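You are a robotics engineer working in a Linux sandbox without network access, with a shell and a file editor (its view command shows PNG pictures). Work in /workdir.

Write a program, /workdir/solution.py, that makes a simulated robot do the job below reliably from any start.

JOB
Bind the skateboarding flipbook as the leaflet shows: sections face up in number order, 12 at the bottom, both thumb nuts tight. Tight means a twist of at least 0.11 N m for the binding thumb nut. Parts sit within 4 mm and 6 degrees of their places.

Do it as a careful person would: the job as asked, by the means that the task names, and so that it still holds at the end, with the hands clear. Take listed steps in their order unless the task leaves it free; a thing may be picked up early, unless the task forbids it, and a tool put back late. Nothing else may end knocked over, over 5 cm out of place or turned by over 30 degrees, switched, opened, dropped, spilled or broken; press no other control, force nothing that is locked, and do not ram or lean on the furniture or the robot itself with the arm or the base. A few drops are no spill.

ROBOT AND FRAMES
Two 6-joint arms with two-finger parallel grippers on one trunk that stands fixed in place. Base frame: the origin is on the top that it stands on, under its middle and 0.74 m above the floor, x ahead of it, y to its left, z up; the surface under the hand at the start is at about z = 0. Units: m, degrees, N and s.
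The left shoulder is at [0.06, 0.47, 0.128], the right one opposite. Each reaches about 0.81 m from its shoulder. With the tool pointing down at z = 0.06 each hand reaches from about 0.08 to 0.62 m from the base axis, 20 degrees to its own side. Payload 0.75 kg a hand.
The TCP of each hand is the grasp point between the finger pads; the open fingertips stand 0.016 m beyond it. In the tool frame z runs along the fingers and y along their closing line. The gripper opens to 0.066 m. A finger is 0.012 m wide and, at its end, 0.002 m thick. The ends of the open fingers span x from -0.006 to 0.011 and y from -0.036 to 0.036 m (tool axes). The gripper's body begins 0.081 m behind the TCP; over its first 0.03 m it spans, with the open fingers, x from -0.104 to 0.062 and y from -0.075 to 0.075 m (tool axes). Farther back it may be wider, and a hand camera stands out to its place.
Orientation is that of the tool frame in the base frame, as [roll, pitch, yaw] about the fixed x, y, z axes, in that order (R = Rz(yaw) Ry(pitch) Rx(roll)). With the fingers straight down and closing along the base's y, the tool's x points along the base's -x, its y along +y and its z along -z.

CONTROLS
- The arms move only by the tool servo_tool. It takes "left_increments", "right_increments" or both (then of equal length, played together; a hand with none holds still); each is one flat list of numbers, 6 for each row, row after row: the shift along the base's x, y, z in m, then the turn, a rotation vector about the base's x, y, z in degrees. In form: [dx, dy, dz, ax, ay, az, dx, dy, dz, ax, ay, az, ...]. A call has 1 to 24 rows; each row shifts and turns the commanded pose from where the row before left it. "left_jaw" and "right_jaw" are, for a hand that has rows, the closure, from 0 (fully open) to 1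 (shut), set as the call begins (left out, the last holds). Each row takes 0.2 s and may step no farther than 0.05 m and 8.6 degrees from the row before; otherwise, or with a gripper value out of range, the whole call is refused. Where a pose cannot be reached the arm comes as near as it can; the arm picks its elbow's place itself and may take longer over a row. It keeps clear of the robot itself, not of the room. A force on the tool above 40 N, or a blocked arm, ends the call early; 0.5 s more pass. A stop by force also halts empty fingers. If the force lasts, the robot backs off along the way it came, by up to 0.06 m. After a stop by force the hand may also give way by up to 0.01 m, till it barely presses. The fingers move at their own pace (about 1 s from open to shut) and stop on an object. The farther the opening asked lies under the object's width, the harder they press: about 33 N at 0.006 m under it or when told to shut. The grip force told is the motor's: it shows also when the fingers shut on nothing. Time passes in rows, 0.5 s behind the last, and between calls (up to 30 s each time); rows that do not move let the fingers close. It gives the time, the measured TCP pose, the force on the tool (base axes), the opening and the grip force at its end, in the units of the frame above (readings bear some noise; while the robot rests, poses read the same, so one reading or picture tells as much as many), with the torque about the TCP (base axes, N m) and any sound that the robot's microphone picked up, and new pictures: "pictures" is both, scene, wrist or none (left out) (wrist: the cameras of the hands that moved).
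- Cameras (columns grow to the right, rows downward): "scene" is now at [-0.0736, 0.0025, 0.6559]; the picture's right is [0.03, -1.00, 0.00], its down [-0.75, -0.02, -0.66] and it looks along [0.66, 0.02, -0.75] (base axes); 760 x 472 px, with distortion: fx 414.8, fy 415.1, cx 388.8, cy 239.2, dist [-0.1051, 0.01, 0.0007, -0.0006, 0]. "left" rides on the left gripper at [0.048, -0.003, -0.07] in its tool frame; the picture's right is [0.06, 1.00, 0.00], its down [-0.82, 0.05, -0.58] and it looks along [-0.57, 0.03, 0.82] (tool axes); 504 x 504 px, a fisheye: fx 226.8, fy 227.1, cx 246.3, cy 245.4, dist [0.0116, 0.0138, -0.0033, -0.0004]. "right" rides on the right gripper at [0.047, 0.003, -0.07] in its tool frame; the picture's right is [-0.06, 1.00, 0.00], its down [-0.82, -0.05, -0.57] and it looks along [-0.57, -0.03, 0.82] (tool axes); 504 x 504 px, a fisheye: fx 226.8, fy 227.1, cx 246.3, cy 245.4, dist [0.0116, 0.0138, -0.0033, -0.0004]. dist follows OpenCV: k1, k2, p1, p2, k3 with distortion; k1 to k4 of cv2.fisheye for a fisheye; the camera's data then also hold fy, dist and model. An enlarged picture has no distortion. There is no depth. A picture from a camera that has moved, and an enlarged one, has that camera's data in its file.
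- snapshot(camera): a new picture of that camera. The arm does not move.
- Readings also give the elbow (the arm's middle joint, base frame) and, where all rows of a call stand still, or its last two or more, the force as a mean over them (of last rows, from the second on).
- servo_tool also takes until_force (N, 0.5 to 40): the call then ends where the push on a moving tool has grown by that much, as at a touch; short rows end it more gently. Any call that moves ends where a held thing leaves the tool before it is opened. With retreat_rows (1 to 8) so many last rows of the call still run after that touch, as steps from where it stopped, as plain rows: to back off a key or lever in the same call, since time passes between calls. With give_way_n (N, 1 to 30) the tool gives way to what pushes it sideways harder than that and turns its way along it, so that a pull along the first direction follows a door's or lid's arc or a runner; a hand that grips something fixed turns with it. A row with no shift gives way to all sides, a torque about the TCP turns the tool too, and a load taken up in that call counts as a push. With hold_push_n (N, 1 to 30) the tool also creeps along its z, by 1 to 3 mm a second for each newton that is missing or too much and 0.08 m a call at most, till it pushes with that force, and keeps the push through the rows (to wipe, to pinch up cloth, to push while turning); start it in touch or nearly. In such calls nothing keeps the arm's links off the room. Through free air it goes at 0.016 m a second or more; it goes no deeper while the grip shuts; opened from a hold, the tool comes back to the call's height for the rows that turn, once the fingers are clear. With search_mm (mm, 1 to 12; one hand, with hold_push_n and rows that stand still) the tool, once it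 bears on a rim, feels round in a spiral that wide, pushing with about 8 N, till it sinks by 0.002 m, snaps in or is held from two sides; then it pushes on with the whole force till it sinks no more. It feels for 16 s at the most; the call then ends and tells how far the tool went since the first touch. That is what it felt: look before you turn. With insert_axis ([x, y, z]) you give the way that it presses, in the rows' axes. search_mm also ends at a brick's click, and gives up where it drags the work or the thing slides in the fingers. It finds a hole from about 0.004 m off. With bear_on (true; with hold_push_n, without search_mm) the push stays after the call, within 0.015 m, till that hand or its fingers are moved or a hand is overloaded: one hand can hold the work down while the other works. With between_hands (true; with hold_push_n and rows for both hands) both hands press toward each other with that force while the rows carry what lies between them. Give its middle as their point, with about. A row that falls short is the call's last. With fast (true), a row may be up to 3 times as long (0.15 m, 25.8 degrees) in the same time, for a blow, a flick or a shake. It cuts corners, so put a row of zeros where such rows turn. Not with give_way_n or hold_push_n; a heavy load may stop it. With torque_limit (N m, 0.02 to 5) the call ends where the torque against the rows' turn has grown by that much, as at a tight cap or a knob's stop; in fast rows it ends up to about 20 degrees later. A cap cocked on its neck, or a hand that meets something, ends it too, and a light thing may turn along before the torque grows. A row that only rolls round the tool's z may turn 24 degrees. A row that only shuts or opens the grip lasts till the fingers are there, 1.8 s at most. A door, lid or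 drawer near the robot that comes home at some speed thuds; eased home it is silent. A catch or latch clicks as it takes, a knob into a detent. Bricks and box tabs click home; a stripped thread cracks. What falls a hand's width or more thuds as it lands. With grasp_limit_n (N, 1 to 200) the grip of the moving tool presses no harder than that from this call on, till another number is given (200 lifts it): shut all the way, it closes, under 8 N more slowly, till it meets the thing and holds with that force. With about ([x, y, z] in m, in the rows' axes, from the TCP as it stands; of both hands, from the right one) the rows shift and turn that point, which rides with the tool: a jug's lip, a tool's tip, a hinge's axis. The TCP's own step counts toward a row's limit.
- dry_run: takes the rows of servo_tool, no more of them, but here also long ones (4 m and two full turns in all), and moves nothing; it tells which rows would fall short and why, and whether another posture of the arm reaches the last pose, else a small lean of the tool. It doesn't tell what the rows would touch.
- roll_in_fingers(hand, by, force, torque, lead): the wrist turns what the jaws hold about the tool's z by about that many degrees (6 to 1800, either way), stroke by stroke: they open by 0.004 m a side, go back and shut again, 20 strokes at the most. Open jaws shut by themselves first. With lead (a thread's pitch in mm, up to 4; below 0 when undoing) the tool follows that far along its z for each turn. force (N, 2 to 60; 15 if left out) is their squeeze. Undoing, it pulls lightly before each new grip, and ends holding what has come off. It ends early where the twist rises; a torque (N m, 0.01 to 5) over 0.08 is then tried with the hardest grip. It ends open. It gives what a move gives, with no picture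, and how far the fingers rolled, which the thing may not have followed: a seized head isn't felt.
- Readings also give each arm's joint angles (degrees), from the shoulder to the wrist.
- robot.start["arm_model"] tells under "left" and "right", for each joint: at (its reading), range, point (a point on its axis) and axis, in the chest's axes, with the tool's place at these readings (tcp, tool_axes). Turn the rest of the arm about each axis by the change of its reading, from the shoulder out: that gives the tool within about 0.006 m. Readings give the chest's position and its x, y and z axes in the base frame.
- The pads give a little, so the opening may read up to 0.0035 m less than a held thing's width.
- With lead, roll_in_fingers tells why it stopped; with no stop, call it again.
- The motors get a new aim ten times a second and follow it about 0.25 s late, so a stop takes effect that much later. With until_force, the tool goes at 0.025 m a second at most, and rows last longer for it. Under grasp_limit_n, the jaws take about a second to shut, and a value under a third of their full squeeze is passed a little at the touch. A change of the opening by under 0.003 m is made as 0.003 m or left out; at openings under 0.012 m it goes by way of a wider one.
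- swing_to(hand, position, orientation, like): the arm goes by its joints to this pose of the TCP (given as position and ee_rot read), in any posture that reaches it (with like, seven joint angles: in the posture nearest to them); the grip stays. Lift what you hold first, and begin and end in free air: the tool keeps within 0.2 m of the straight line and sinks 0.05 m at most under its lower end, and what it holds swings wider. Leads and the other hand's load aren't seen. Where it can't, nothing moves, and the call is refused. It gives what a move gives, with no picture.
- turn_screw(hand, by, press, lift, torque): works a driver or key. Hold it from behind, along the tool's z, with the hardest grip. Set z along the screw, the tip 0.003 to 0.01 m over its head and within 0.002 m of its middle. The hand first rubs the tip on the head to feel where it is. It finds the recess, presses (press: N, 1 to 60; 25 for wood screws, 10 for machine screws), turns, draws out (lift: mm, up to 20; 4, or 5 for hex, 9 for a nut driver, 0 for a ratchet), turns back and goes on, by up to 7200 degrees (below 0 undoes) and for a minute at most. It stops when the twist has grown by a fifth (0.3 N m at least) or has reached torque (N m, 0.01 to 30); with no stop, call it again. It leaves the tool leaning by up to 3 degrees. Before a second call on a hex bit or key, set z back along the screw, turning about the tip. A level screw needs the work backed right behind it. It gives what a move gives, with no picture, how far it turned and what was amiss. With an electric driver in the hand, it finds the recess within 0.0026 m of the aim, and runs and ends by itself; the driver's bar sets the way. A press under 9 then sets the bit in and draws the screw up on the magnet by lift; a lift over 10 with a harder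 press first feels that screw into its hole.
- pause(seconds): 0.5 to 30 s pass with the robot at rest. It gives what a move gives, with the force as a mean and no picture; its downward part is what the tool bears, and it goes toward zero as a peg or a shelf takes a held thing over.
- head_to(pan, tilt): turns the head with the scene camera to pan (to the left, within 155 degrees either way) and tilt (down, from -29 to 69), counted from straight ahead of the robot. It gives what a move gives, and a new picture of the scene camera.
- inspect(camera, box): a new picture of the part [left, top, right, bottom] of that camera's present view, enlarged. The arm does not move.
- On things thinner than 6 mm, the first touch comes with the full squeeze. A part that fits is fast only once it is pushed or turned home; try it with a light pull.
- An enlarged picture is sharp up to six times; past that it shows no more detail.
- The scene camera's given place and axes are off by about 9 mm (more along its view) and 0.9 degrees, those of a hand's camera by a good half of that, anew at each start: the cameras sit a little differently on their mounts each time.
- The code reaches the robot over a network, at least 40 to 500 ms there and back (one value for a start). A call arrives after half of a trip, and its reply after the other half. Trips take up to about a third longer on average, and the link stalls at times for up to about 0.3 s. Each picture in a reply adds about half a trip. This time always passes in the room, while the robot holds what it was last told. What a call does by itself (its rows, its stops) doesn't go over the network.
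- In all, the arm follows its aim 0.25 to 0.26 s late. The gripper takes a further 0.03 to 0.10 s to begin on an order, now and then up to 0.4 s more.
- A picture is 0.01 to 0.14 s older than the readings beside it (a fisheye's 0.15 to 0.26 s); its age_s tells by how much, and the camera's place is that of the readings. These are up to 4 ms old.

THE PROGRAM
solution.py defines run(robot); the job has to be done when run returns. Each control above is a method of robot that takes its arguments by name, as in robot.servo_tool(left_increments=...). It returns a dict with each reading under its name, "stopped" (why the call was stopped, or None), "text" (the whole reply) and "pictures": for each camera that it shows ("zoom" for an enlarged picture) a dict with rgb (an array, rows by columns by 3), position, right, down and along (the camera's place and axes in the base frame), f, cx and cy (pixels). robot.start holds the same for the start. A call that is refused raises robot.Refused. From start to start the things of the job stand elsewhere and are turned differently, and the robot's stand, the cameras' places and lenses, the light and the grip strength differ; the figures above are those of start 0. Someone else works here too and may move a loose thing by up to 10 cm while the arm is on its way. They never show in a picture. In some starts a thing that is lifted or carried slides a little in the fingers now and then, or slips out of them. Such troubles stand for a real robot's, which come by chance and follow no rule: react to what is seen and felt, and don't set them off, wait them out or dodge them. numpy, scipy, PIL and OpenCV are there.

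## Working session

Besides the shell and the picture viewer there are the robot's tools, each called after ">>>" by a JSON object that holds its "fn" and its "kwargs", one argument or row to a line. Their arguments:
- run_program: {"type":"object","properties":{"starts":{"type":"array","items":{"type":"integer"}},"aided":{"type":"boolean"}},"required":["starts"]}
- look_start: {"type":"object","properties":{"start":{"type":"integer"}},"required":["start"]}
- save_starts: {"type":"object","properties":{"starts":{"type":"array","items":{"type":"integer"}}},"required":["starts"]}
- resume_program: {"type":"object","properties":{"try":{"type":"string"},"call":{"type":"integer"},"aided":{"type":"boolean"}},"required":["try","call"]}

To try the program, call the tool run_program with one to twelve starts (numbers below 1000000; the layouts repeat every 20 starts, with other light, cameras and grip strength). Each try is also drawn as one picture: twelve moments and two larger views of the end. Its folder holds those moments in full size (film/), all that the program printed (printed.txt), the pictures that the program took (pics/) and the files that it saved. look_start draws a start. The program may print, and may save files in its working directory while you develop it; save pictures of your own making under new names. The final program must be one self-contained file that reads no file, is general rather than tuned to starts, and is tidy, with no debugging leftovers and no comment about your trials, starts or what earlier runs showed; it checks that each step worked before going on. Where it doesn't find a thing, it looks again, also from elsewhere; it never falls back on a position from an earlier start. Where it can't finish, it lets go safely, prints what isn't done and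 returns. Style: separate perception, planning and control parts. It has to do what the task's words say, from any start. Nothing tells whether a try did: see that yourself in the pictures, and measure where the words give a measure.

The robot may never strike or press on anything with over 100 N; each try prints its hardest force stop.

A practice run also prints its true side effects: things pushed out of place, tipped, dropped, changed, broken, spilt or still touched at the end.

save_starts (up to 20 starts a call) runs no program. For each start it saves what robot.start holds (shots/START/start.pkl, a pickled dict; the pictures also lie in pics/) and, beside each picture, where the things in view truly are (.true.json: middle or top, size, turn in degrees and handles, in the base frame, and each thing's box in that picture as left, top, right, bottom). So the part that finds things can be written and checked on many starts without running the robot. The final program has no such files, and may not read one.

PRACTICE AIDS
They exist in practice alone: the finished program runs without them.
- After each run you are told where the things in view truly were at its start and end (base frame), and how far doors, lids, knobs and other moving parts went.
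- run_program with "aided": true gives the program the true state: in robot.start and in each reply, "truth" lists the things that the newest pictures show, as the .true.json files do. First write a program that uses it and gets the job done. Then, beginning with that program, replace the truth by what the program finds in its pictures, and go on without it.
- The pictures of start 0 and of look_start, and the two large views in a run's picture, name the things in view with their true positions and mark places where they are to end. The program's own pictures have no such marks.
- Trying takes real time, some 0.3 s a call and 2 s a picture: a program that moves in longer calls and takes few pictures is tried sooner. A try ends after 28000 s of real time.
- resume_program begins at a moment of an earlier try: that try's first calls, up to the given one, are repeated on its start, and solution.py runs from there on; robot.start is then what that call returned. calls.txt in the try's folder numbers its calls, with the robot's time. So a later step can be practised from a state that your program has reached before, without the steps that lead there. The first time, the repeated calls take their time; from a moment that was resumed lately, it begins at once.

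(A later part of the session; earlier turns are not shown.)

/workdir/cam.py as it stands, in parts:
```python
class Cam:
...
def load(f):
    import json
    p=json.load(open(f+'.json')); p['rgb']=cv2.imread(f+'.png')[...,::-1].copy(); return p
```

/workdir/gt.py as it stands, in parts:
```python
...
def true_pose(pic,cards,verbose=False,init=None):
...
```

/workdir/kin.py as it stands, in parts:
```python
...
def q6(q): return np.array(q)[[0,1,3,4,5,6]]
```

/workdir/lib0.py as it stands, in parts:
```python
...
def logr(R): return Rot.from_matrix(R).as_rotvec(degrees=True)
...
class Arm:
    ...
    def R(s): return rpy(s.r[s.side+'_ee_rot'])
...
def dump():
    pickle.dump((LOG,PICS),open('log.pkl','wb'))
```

View /workdir/pics/a.png

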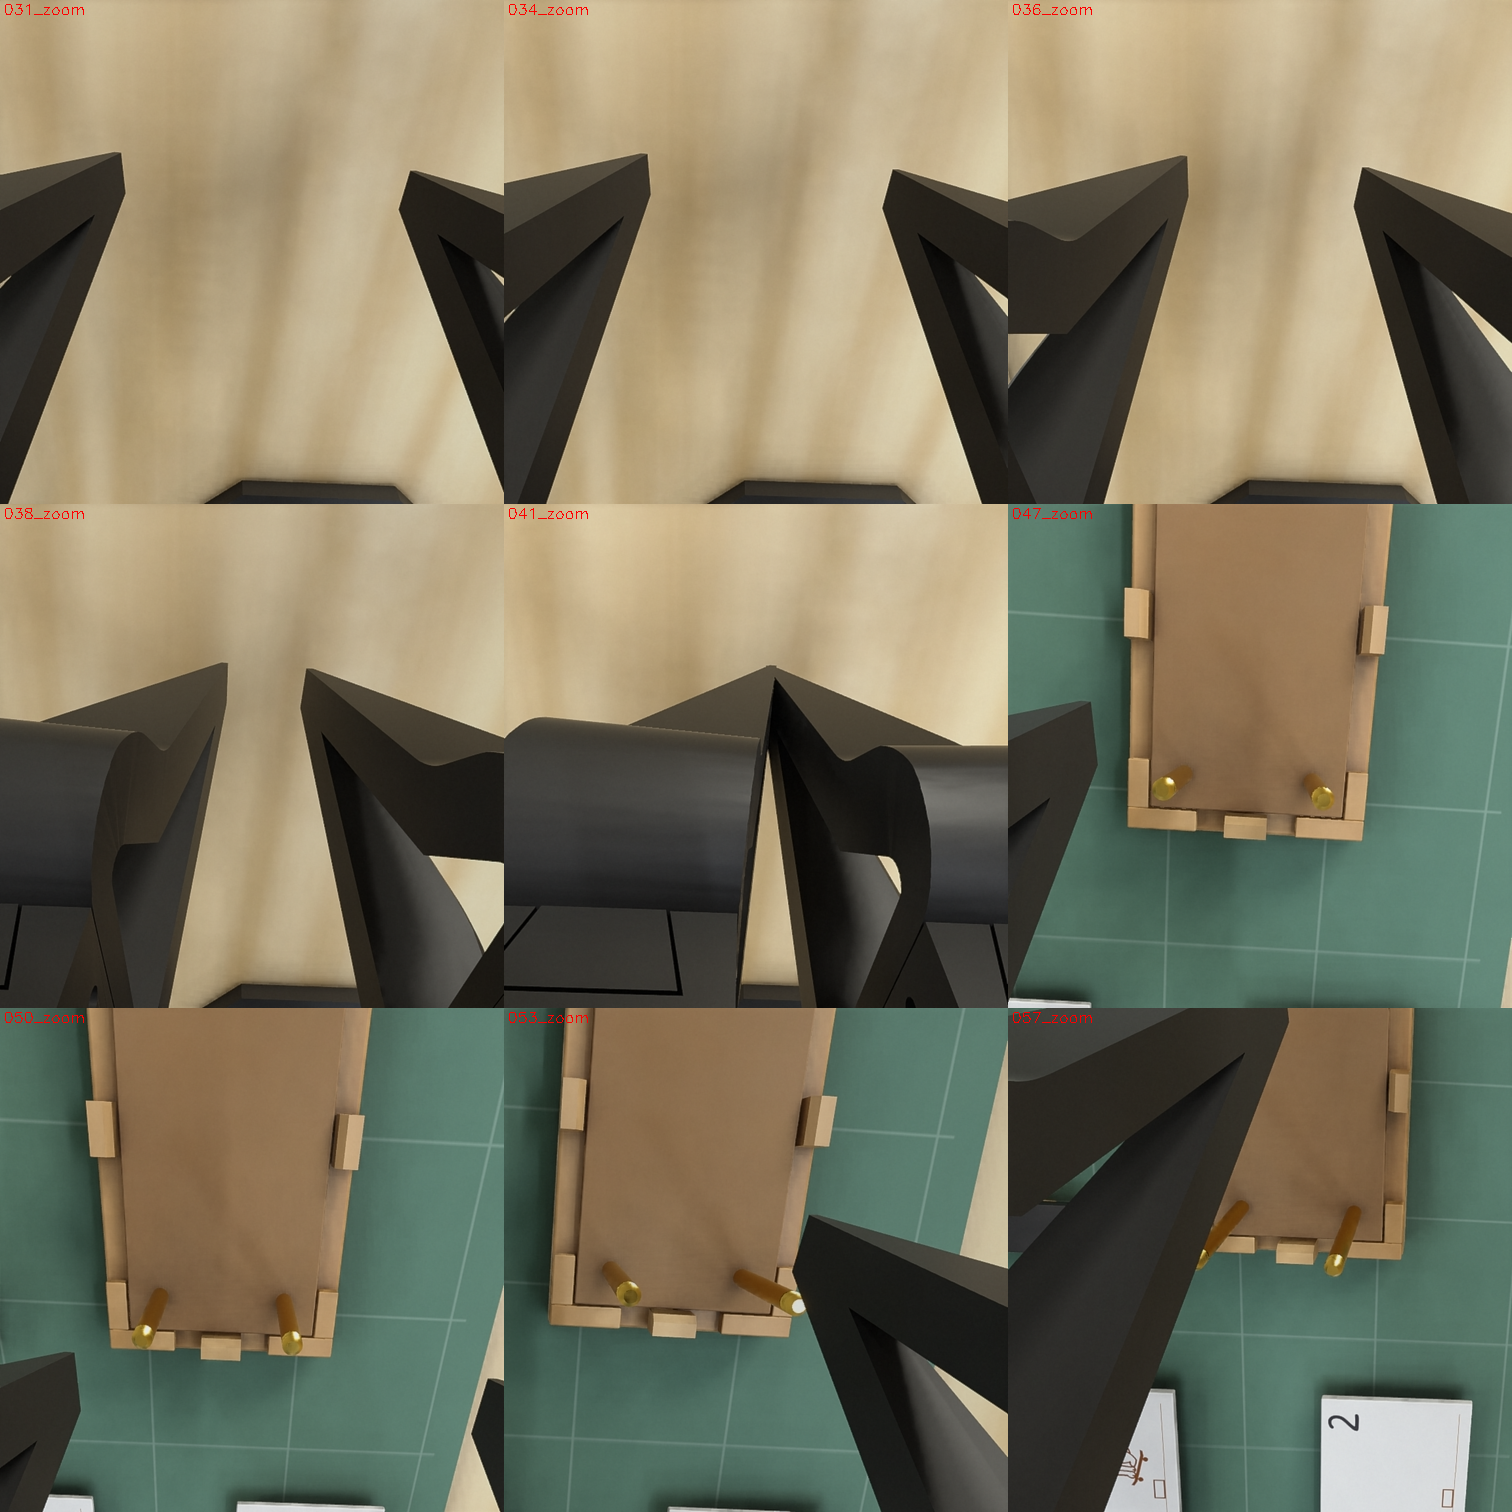

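```bash
cd /workdir && ls -la && cat lib0.py kin.py cam.py gt.py
```

```text
total 76
drwxr-xr-x  6 agent agent 4096 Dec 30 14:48 .
drwxr-xr-x 22 root  root  4096 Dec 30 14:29 ..
-rw-r--r--  1 agent agent 1667 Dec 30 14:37 cam.py
-rw-r--r--  1 agent agent  728 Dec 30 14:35 e1.py
-rw-r--r--  1 agent agent 1812 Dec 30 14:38 e2.py
-rw-r--r--  1 agent agent 2062 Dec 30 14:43 e3.py
-rw-r--r--  1 agent agent  791 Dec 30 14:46 e3lib.py
-rw-r--r--  1 agent agent 1288 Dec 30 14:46 e4.py
-rw-r--r--  1 agent agent 1694 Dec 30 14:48 e5.py
-rw-r--r--  1 agent agent 2330 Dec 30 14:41 gt.py
-rw-r--r--  1 agent agent  898 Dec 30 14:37 kin.py
-rw-r--r--  1 agent agent 2201 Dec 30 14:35 lib0.py
-rw-r--r--  1 agent agent  761 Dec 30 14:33 mos.py
drwxr-xr-x  2 agent agent 4096 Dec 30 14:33 pics
drwxr-xr-x 13 agent agent 4096 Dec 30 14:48 runs
drwxr-xr-x 22 agent agent 4096 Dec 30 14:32 shots
-rw-r--r--  1 agent agent 6460 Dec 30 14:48 solution.py
drwxr-xr-x  3 agent agent 4096 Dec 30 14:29 start0
import numpy as np, pickle, cv2
from scipy.spatial.transform import Rotation as Rot
np.set_printoptions(precision=4,suppress=True,linewidth=160)
def rpy(e): return Rot.from_euler('xyz',e,degrees=True).as_matrix()
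def rv(v): return Rot.from_rotvec(np.asarray(v,float),degrees=True).as_matrix()
def logr(R): return Rot.from_matrix(R).as_rotvec(degrees=True)
def toolR(side,lean,camside=None,yaw=0):
    s=(1 if side=='right' else -1)
    c=s if camside is None else camside
    R=np.array([[0,c,0],[c,0,0],[0,0,-1.]]).T
    return rv([0,0,yaw])@rv([s*lean,0,0])@R
LOG=[]
class Arm:
    def __init__(s,robot,side):
        s.robot=robot; s.side=side; s.r=robot.start
        s.cp,s.cR=s.p.copy(),s.R.copy()
    @property
    def p(s): return np.array(s.r[s.side+'_position'])
    @property
    def R(s): return rpy(s.r[s.side+'_ee_rot'])
    @property
    def q(s): return np.array(s.r[s.side+'_joint angles'])
    @property
    def F(s): return np.array(s.r[s.side+'_contact_force'])
    @property
    def w(s): return s.r[s.side+'_grip_width']
    def rows(s,rows,jaw=None,**k):
        rows=np.array(rows,float).reshape(-1,6)
        for i in range(0,len(rows),24):
            a={s.side+'_increments':[float(x) for x in rows[i:i+24].ravel()]}
            if jaw is not None: a[s.side+'_jaw']=jaw
            s.r=s.robot.servo_tool(**a,**k)
            for x in rows[i:i+24]:
                s.cp=s.cp+x[:3]; s.cR=rv(x[3:])@s.cR
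            LOG.append(dict(side=s.side,rows=rows[i:i+24],k=k,jaw=jaw,cp=s.cp,cR=s.cR,r={a:b for a,b in s.r.items() if a!='pictures'}))
        return s.r
    def cmd(s,p,R=None,step=0.04,astep=8,hold=0,**k):
        R=s.cR if R is None else R
        d=np.array(p)-s.cp; a=logr(R@s.cR.T)
        n=int(max(1,np.ceil(np.linalg.norm(d)/step),np.ceil(np.linalg.norm(a)/astep)))
        return s.rows([list(d/n)+list(a/n)]*n+[[0]*6]*hold,**k)
    def show(s,t=''):
        print(t,s.side,'clk',s.r['clock'],'p',s.p*1000,'err',(s.p-s.cp)*1000,logr(s.R@s.cR.T).round(2),'q',s.q,'F',s.F,'w',s.w,s.r[s.side+'_gripper_force'],s.r['stopped'])
PICS=[]
def keep(name,pic,**k):
    PICS.append(dict(name=name,pic=pic,**k))
def dump():
    pickle.dump((LOG,PICS),open('log.pkl','wb'))
def kin_frames(side,q):
    s=1 if side=='right' else -1
    S=np.array([0.06,-0.47*s,0.128])
    R1=rv([0,0,s*q[0]]); R2=R1@rv([0,q[1],0]); E=S+R2@np.array([0.05955,0,0.3])
    R3=R2@rv([0,q[2],0]); W=E+R3@np.array([0,0,0.3]); R4=R3@rv([0,0,s*q[3]]); R5=R4@rv([0,q[4],0]); R6=R5@rv([0,0,s*q[5]])
    T=W+R6[:,2]*0.2
    axes=np.array([[0,0,s],R1[:,1],R2[:,1],s*R3[:,2],R4[:,1],s*R5[:,2]],float)
    pts=np.array([S,S,E,W,W,W])
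    return T,R6,axes,pts
def fk(side,q): return kin_frames(side,q)[:2]
def jac(side,q):
    T,R,a,p=kin_frames(side,q)
    return np.vstack([np.cross(a,T-p).T*np.pi/180,a.T])
def ik(side,p,R,q0):
    q=np.array(q0,float)
    for i in range(30):
        T,Rq=fk(side,q); e=np.r_[p-T,logr(R@Rq.T)]
        d=np.linalg.solve(jac(side,q),e); q+=d*min(1,15/max(1e-9,abs(d).max()))
        if abs(d).max()<1e-5: break
    return q
def q6(q): return np.array(q)[[0,1,3,4,5,6]]
class Cam:
    def __init__(s,pic):
        s.rgb=pic.get('rgb'); s.pos=np.array(pic['position'],float)
        R=np.array([pic['right'],pic['down'],pic['along']],float).T
        u,_,vt=np.linalg.svd(R); s.R=u@vt
        s.f=np.array([pic['f'],pic.get('fy',pic['f'])]); s.c=np.array([pic['cx'],pic['cy']])
        s.model=pic.get('model'); s.dist=np.array(pic.get('dist',[0]*5),float)
    def pix(s,X):
        X=np.asarray(X,float)
        if s.model=='fisheye':
            r=np.hypot(X[...,0],X[...,1])+1e-12; t=np.arctan2(r,X[...,2]); k=s.dist; t2=t*t
            d=t*(1+t2*(k[0]+t2*(k[1]+t2*(k[2]+t2*k[3]))))
            u=X[...,:2]*(d/r)[...,None]
        else:
            u=X[...,:2]/X[...,2:3]
            if s.model:
                k1,k2,p1,p2,k3=s.dist; x,y=u[...,0],u[...,1]; r2=x*x+y*y; g=1+r2*(k1+r2*(k2+r2*k3))
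                u=np.stack([x*g+2*p1*x*y+p2*(r2+2*x*x),y*g+p1*(r2+2*y*y)+2*p2*x*y],-1)
        return u*s.f+s.c
    def proj(s,P): return s.pix((np.asarray(P)-s.pos)@s.R)
    def ray(s,uv):
        uv=np.asarray(uv,float); sh=uv.shape[:-1]; K=np.array([[s.f[0],0,s.c[0]],[0,s.f[1],s.c[1]],[0,0,1]])
        if s.model=='fisheye': u=cv2.fisheye.undistortPoints(uv.reshape(-1,1,2),K,s.dist)
        elif s.model: u=cv2.undistortPoints(uv.reshape(-1,1,2),K,s.dist)
        else: u=(uv-s.c)/s.f
        u=u.reshape(*sh,2); d=np.concatenate([u,np.ones((*sh,1))],-1)
        return d/np.linalg.norm(d,axis=-1,keepdims=True)
    def onplane(s,uv,z):
        d=s.ray(uv)@s.R.T; return s.pos+d*((z-s.pos[2])/d[...,2])[...,None]
def load(f):
    import json
    p=json.load(open(f+'.json')); p['rgb']=cv2.imread(f+'.png')[...,::-1].copy(); return p
exec(open('/workdir/lib0.py').read()); exec(open('/workdir/kin.py').read()); exec(open('/workdir/cam.py').read())
from scipy.optimize import least_squares
from scipy.ndimage import map_coordinates
import json
def card_edges(c,campos,z0=0.017,z1=0.020):
    P=[];N=[]
    for n,half,L in (([1,0,0],0.028,0.052),([-1,0,0],0.028,0.052),([0,1,0],0.052,0.028),([0,-1,0],0.052,0.028)):
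        n=np.array(n,float); t=np.array([-n[1],n[0],0]); m=np.array([c[0],c[1],0])+n*half
        z=z0 if (campos-m)@n>0 else z1
        for u in np.arange(-L+0.004,L-0.0039,0.004): P.append(m+t*u+[0,0,z]); N.append(t)
    return np.array(P),np.array(N),
def true_pose(pic,cards,verbose=False,init=None):
    c=Cam(pic); rgb=c.rgb.astype(np.float32); g=rgb[...,0]; lin=g
    if init is not None: c.pos,c.R=init
    dark=cv2.dilate((rgb.max(2)<62).astype(np.uint8),np.ones((3,3)))
    for W in (22,14,8,4,3,3):
        P=[];T=[];O=[]
        for k in cards:
            p,t=card_edges(k,c.pos); P.append(p);T.append(t);O.append(np.repeat([[k[0],k[1],0.02]],len(p),0))
        P,T,O=map(np.vstack,(P,T,O))
        X=(P-c.pos)@c.R; ok=X[:,2]/np.linalg.norm(X,axis=1)>0.52
        ok&=np.abs((P-c.pos)[:,2])/np.linalg.norm(P-c.pos,axis=1)>0.5
        P,T,O=P[ok],T[ok],O[ok]
        uv=c.proj(P); t=c.proj(P+T*1e-3)-uv; t/=np.linalg.norm(t,axis=1)[:,None]; n=np.c_[t[:,1],-t[:,0]]
        n*=np.sign(((uv-c.proj(O))*n).sum(1))[:,None]
        s=np.arange(-W-2,W+2.01,0.25); S=uv[:,None]+n[:,None]*s[None,:,None]
        pr=map_coordinates(lin,[S[...,1],S[...,0]],order=1,cval=0)
        d=pr[:,:-8]-pr[:,8:]; sm=s[4:-4]; j=d.argmax(1); i=np.arange(len(j))
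        w=np.clip(d-0.5*d.max(1,keepdims=True),0,None)*(abs(sm[None]-sm[j][:,None])<2); off=(w*sm).sum(1)/(w.sum(1)+1e-9)
        E=uv+n*off[:,None]
        out=E+n*4; inn=E-n*3
        col=lambda Q:np.stack([map_coordinates(rgb[...,k],[Q[:,1],Q[:,0]],order=1) for k in range(3)],1)
        co,ci=col(out),col(inn)
        ok=(d[i,j]>35)&(co[:,1]>co[:,0]*1.15)&(ci.min(1)>120)&(co[:,1]>35)
        P,n,E=P[ok],n[ok],E[ok]; p0,R0=c.pos.copy(),c.R.copy()
        def res(x):
            c.pos=p0+x[:3]*1e-3; c.R=rv(x[3:])@R0
            return ((c.proj(P)-E)*n).sum(1)
        r=least_squares(res,np.zeros(6),loss='cauchy',f_scale=max(0.4,W/6)); e=res(r.x)
    return c,len(P),np.median(abs(e))*1.48
```

```bash
cd /workdir && cat e5.py e3lib.py mos.py; ls runs runs/008_start0 runs/008_start0/pics | head -100
```

```text
def rd(A): return {a:b for a,b in A.r.items() if a!='pictures'}
def run(robot):
    T={t['name']:t for t in robot.start['truth']}
    arms={s:Arm(robot,s) for s in ('left','right')}
    arms['left'].cmd([0.3,0.35,0.25]); arms['right'].cmd([0.3,-0.35,0.25])
    fc=np.array(T['front cover']['centre']); jig=fc+[-0.19,0,0]
    for side,A in arms.items():
        sg=1 if side=='left' else -1
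        c=np.array([fc[0]-0.11,fc[1]+0.22*sg,0.13])
        for lean,yaw,d in ((0,90,(0,0,0)),(25,90,(-.03,0,0)),(-15,90,(.03,0,0)),(0,45,(0,0,-.03)),(0,135,(0,0,0)),(0,180,(0,0,-0.02)),(25,180,(0,0,0)),(25,0,(0,0,0)),(0,0,(0,0,0)),(-15,0,(0,0,.03))):
            A.cmd(c+d,toolR(side,lean,yaw=yaw*-sg),hold=3); A.show('cal')
            keep('cal',robot.snapshot(camera=side)['pictures'][side],side=side,rA=rd(A))
        A.cmd([0.12,0.2*sg,0.08],toolR(side,10),hold=2)
        for jaw in (0,0.15,0.4,0.73,1):
            A.rows([[0]*6]*4,jaw=jaw); A.show('jaw')
            keep('jaw',robot.inspect(camera=side,box=[140,130,360,350])['pictures']['zoom'],side=side,rA=rd(A))
        A.rows([[0]*6]*2,jaw=0)
        A.cmd([0.2,0.2*sg,0.14])
        for lean,d in ((20,(0,0.04,0.09)),(0,(0,0.04,0.10)),(20,(0.04,0.04,0.09)),(20,(-.04,-0.02*sg,0.09))):
            A.cmd(jig+d+[0,0,0.02],toolR(side,lean),hold=3); A.show('jig')
            r=robot.snapshot(camera=side)['pictures'][side]; keep('jigwide',r,side=side,rA=rd(A))
            cam=Cam(r); u=cam.proj(jig+[0,0.042,0.03])
            keep('jig',robot.inspect(camera=side,box=[float(x) for x in (u[0]-75,u[1]-75,u[0]+75,u[1]+75)])['pictures']['zoom'],side=side,rA=rd(A))
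        A.cmd(jig+[0,0.02,0.2])
        A.cmd([0.3,0.35*sg,0.25])
    dump()
def jrows(A,qs,**k):
    rows=[]; p,R=A.cp,A.cR
    for q in qs:
        p2,R2=fk(A.side,q); rows.append(list(p2-p)+list(logr(R2@R.T))); p,R=p2,R2
    return rows
def both(robot,arms,rows,tag):
    n=max(len(r) for r in rows.values())
    for s in rows: rows[s]=np.array(list(rows[s])+[[0]*6]*(n-len(rows[s])),float)
    r=robot.servo_tool(**{s+'_increments':[float(x) for x in rows[s].ravel()] for s in rows})
    for s,A in arms.items():
        A.r=r
        for x in rows[s]: A.cp=A.cp+x[:3]; A.cR=rv(x[3:])@A.cR
        LOG.append(dict(side=s,tag=tag,cp=A.cp,cR=A.cR,r={a:b for a,b in r.items() if a!='pictures'}))
def lin(A,p,R):
    d=np.array(p)-A.cp; a=logr(R@A.cR.T)
    n=int(max(1,np.ceil(np.linalg.norm(d)/0.04),np.ceil(np.linalg.norm(a)/8)))
    return [list(d/n)+list(a/n)]*n
import sys,cv2,numpy as np
def mos(files,out,cols=2,scale=1.0):
    ims=[cv2.imread(f) if isinstance(f,str) else f for f in files]
    ims=[cv2.resize(i,None,fx=scale,fy=scale,interpolation=cv2.INTER_AREA if scale<1 else cv2.INTER_CUBIC) if scale!=1 else i for i in ims]
    h=max(i.shape[0] for i in ims); w=max(i.shape[1] for i in ims)
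    rows=(len(ims)+cols-1)//cols
    o=np.zeros((rows*h,cols*w,3),np.uint8)
    for k,i in enumerate(ims):
        o[k//cols*h:k//cols*h+i.shape[0],k%cols*w:k%cols*w+i.shape[1]]=i
        if isinstance(files[k],str): cv2.putText(o,files[k].split('/')[-1][:-4],(k%cols*w+3,k//cols*h+14),0,0.5,(0,0,255),1)
    cv2.imwrite(out,o)
if __name__=='__main__':
    mos(sys.argv[4:],sys.argv[1],int(sys.argv[2]),float(sys.argv[3]))
runs:
002_start1
003_start0
004_start0
005_start0
006_start0
006_start1
006_start2
007_start1
007_start2
008_start0
008_start8

runs/008_start0:
calls.txt
film
film.png
log.pkl
pics
printed.txt
solution.py

runs/008_start0/pics:
000_left.json
000_left.png
000_right.json
000_right.png
000_scene.json
000_scene.png
005_left.json
005_left.png
007_left.json
007_left.png
009_left.json
009_left.png
012_left.json
012_left.png
014_left.json
014_left.png
017_left.json
017_left.png
019_left.json
019_left.png
023_left.json
023_left.png
025_left.json
025_left.png
027_left.json
027_left.png
031_zoom.json
031_zoom.png
034_zoom.json
034_zoom.png
036_zoom.json
036_zoom.png
038_zoom.json
038_zoom.png
041_zoom.json
041_zoom.png
046_left.json
046_left.png
047_zoom.json
047_zoom.png
049_left.json
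049_left.png
050_zoom.json
050_zoom.png
052_left.json
052_left.png
053_zoom.json
053_zoom.png
056_left.json
056_left.png
057_zoom.json
057_zoom.png
062_right.json
062_right.png
064_right.json
064_right.png
066_right.json
066_right.png
069_right.json
069_right.png
071_right.json
071_right.png
074_right.json
074_right.png
076_right.json
076_right.png
080_right.json
080_right.png
082_right.json
082_right.png
084_right.json
084_right.png
088_zoom.json
088_zoom.png
091_zoom.json
091_zoom.png
093_zoom.json
```

View /workdir/start0/pics/000_scene.png

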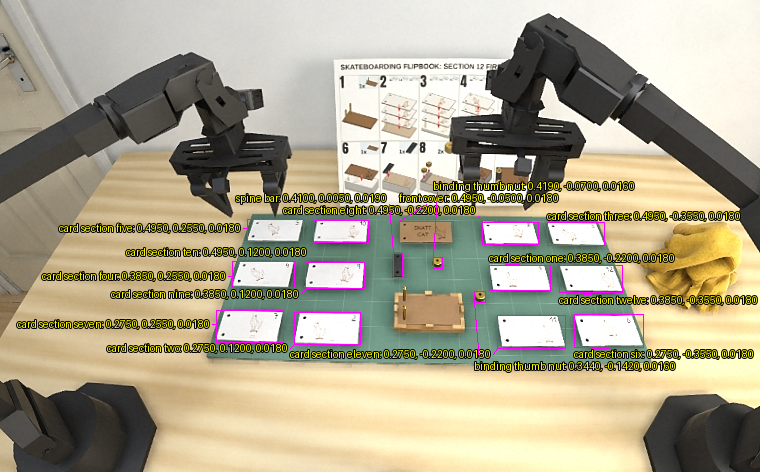

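```bash
cd /workdir && python3 mos.py pics/a.png 3 0.8 runs/008_start0/pics/{031,036,041,047,050,053}_zoom.png; python3 mos.py pics/b.png 3 0.8 runs/008_start0/pics/{005,007,017,046,049,052}_left.png
```

```text
(no output)
```

View /workdir/pics/a.png

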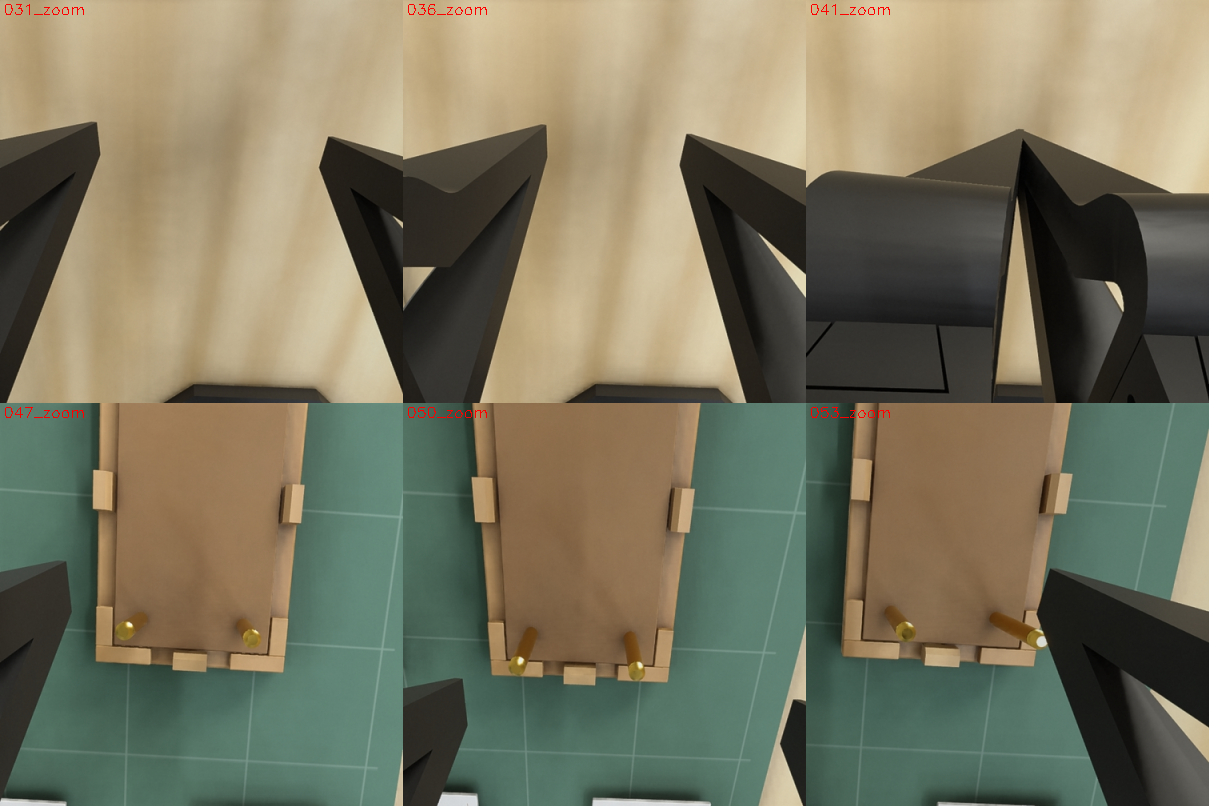

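View /workdir/pics/b.png

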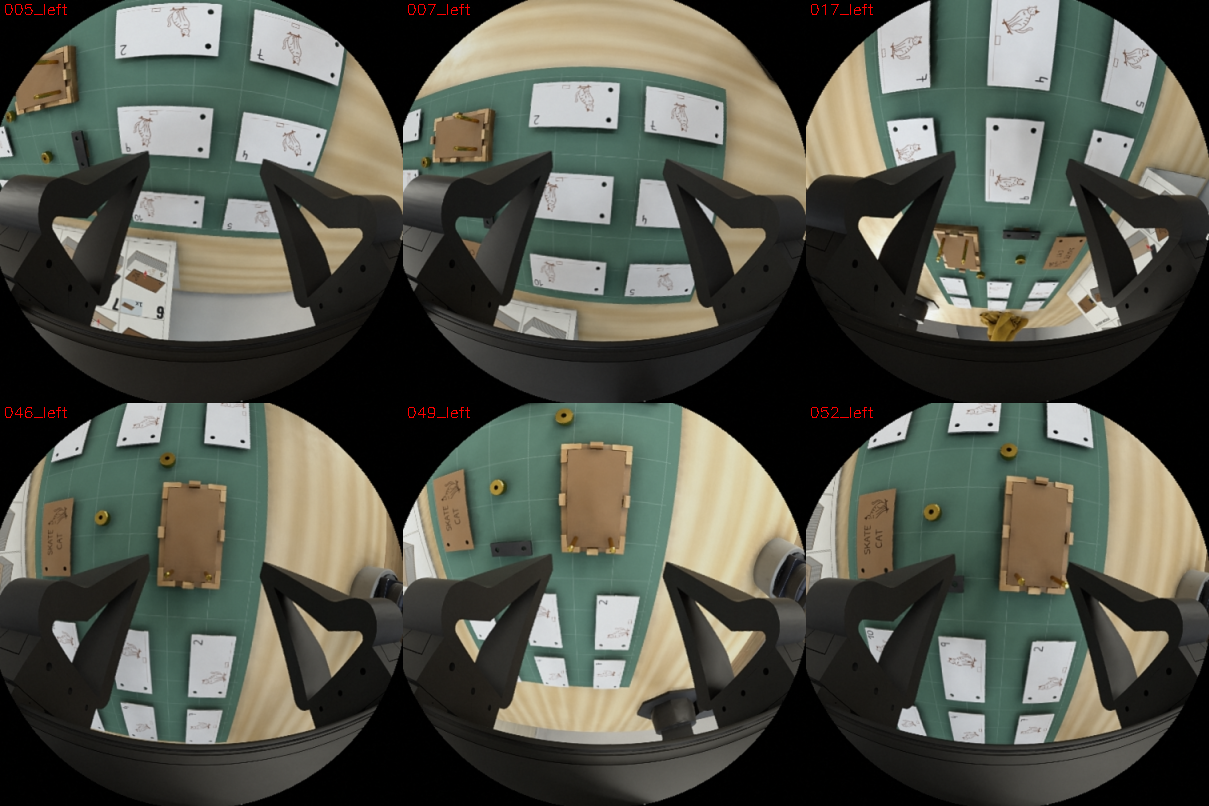

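```bash
cd /workdir && cat > an1.py <<'E'
exec(open('gt.py').read())
import sys
out={}
for st in (0,8):
    LOG,PICS=pickle.load(open(f'runs/008_start{st}/log.pkl','rb'))
    S=pickle.load(open(f'shots/{st}/start.pkl','rb'))
    T=json.load(open(f'shots/{st}/pics/000_scene.true.json'))
    if st==0: print(str(T)[:600])
    T=T if isinstance(T,list) else T['things']
    cards=[t['centre'] for t in T if 'card section' in t['name']]
    print(len(cards))
    for side in ('left','right'):
        D=[]
        for P in PICS:
            if P['side']!=side or P['name'] not in('cal','jigwide'): continue
            try: c,n,e=true_pose(P['pic'],cards)
            except Exception as ex: print('fail',ex); continue
            q=q6(P['rA'][side+'_joint angles']); c0=Cam(P['pic'])
            print(st,side,P['name'],n,round(e,2),(c.pos-c0.pos)*1000,logr(c.R@c0.R.T))
            D.append((q,c,c0,n,e))
        out[st,side]=[(q,c.pos,c.R,c0.pos,c0.R,n,e) for q,c,c0,n,e in D]
pickle.dump(out,open('an1.pkl','wb'))
E
python3 an1.py
```

```text
{'time_s': 0.0, 'things': [{'name': 'card section one', 'centre': [0.385, -0.22, 0.018], 'size': [0.104, 0.056, 0.003], 'yaw': -90.0, 'tilt': 0, 'foot_top_z': [0.017, 0.02], 'box': [489, 265, 550, 290]}, {'name': 'card section two', 'centre': [0.275, 0.12, 0.018], 'size': [0.104, 0.056, 0.003], 'yaw': -90.0, 'tilt': 0, 'foot_top_z': [0.017, 0.02], 'box': [294, 312, 360, 344]}, {'name': 'card section three', 'centre': [0.495, -0.355, 0.018], 'size': [0.104, 0.056, 0.003], 'yaw': -90.0, 'tilt': 0, 'foot_top_z': [0.017, 0.02], 'box': [547, 222, 604, 245]}, {'name': 'card section four', 'centre': 
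12
0 left cal 305 0.2 [-3.1251 -5.6548  9.4359] [-3.3745 -0.5996 -0.1783]
0 left cal 367 0.22 [ 1.8275 -4.9344  7.5657] [-3.6971 -0.612   0.5194]
0 left cal 239 0.24 [-5.1997 -5.708  10.2291] [-3.0785 -0.2974 -0.5156]
0 left cal 307 0.35 [ 0.3228 -3.2888 11.5543] [-3.2384 -0.4783 -0.0484]
0 left cal 335 0.23 [-5.9291 -5.2921  7.9629] [-3.4108 -0.3865 -0.0962]
0 left cal 267 0.29 [-8.7736 -2.2233  6.8982] [-3.4831 -0.4024 -0.0597]
0 left cal 330 0.23 [-8.7296 -5.8891  2.5176] [-3.1038  0.798  -0.8386]
0 left cal 295 0.23 [ 2.2631  8.6033 12.4784] [-3.0991 -1.7567  1.1158]
0 left cal 326 0.21 [-0.8261  2.0635 12.2711] [-3.6447 -0.5824 -0.2951]
0 left cal 339 0.3 [-1.81   -1.7798 10.1035] [-3.3967  0.2238 -0.9405]
0 left jigwide 342 0.19 [-0.2114  4.8589 11.1613] [-2.9703 -0.1627  0.2071]
0 left jigwide 234 0.18 [-2.8288 -0.3537 10.2178] [-2.8981  0.486  -0.8699]
0 left jigwide 342 0.23 [ 1.2103  3.5932 11.8243] [-2.8968 -0.1267  0.1659]
0 left jigwide 330 0.24 [-0.6104  5.1191 10.8657] [-3.0533  0.353  -0.1327]
0 right cal 331 0.24 [ 2.1967 -4.2127  0.1815] [ 3.6065  1.7726 -1.3963]
0 right cal 381 0.29 [ 3.5648 -3.5353  1.8454] [ 3.7711  1.8431 -1.5787]
0 right cal 246 0.28 [ 2.8034 -4.6901 -0.3619] [ 3.2194  1.8925 -1.659 ]
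0 right cal 288 0.3 [ 3.0357 -5.3036  1.5734] [ 2.894   1.9093 -1.7172]
0 right cal 363 0.23 [ 1.6851 -2.763  -1.4748] [ 3.7876  2.3556 -1.5104]
0 right cal 270 0.33 [ 0.1265 -2.3575 -3.511 ] [ 3.6438  2.7626 -1.6034]
0 right cal 356 0.22 [ 0.2079 -4.9174 -5.6037] [ 2.9696  3.3882 -1.8243]
0 right cal 300 0.2 [ 3.4525 -7.5948  2.4758] [ 3.5715  1.0019 -1.7521]
0 right cal 324 0.29 [ 0.5724 -8.9661  0.6532] [ 3.2649  1.9821 -1.3442]
0 right cal 307 0.38 [-0.8672 -8.638   0.1229] [ 2.7732  2.4903 -0.8987]
0 right jigwide 368 0.3 [ 5.0724 -8.7353  1.6571] [ 1.515   2.9716 -1.1773]
0 right jigwide 217 0.22 [ 2.4945 -7.9315  0.3448] [ 0.8715  3.1756 -0.3476]
0 right jigwide 308 0.28 [ 6.5124 -8.5072  1.9577] [ 1.6733  3.2532 -1.0755]
0 right jigwide 236 0.33 [ 4.5777 -7.9136  0.5522] [ 1.2749  2.8501 -1.4911]
12
8 left cal 324 0.26 [-9.0242 -2.4632  3.4005] [-1.7676 -2.4685 -0.1311]
8 left cal 354 0.27 [-6.4074 -1.9024  2.7573] [-1.336  -2.4847  0.549 ]
8 left cal 251 0.35 [-10.4772  -2.3176   3.8404] [-2.1626 -2.1548 -0.7249]
8 left cal 332 0.48 [-8.1641 -5.6075  5.3098] [-1.7723 -2.1002 -0.2106]
8 left cal 353 0.3 [-6.3079  0.4414  3.1018] [-1.9736 -2.3354 -0.1044]
8 left cal 275 0.27 [-3.1728  0.6911  4.1091] [-2.0993 -2.3073 -0.0637]
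8 left cal 328 0.22 [-3.5173 -2.2431  3.0203] [-2.2852 -1.7085 -0.8732]
8 left cal 303 0.26 [-5.2992 -0.8324  7.9101] [-1.1762 -2.5276  0.8986]
8 left cal 350 0.33 [-6.445  -6.4779  7.1784] [-2.2409 -2.0838 -0.1591]
8 left cal 364 0.42 [-6.3999 -9.222   5.0535] [-2.1967 -1.7428 -0.5418]
8 left jigwide 337 0.23 [-8.668  -5.941   8.7306] [-2.1202 -1.799   0.3469]
8 left jigwide 213 0.24 [ -8.9918 -10.0747   7.1239] [-2.3966 -1.3463 -0.125 ]
8 left jigwide 314 0.23 [-7.1246 -6.5938  8.8927] [-1.8452 -1.7276  0.3708]
8 left jigwide 318 0.31 [-7.6398 -5.1428 10.3286] [-2.6512 -0.7731  0.171 ]
8 right cal 312 0.15 [ 2.7675  1.1399 -8.2199] [-2.3889 -2.5804  2.1426]
8 right cal 369 0.2 [ -1.1275   1.2281 -10.7529] [-2.6485 -2.1791  2.1314]
8 right cal 248 0.23 [ 4.6507  1.4583 -6.3735] [-1.9848 -2.6953  2.3544]
8 right cal 273 0.26 [ 1.4666 -0.0202 -8.3859] [-2.4319 -2.4432  2.4369]
8 right cal 353 0.18 [ 2.906   2.6423 -6.7853] [-2.193  -2.3514  2.2887]
8 right cal 288 0.26 [ 1.1322  4.6787 -4.7174] [-2.1738 -2.2567  2.2872]
8 right cal 316 0.26 [ 0.3641  4.4325 -4.1566] [-2.1169 -2.7168  2.039 ]
8 right cal 317 0.23 [ -3.6181   2.0925 -11.7834] [-2.6871 -1.8898  2.4612]
8 right cal 326 0.28 [-0.832  -1.311  -7.6262] [-2.3364 -2.573   2.1493]
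8 right cal 315 0.29 [ 0.1737 -2.3787 -5.5241] [-2.2691 -2.8655  1.8107]
8 right jigwide 342 0.23 [-5.1501  2.8555 -8.1481] [-1.1414 -3.255   1.6257]
8 right jigwide 203 0.19 [-3.5019  0.2481 -6.2833] [-1.0532 -3.3499  0.621 ]
8 right jigwide 272 0.2 [-4.0429  2.5114 -8.4594] [-1.3509 -2.8595  1.5805]
8 right jigwide 213 0.29 [-5.1492  2.8522 -8.3692] [-1.0232 -3.3062  1.9606]
```

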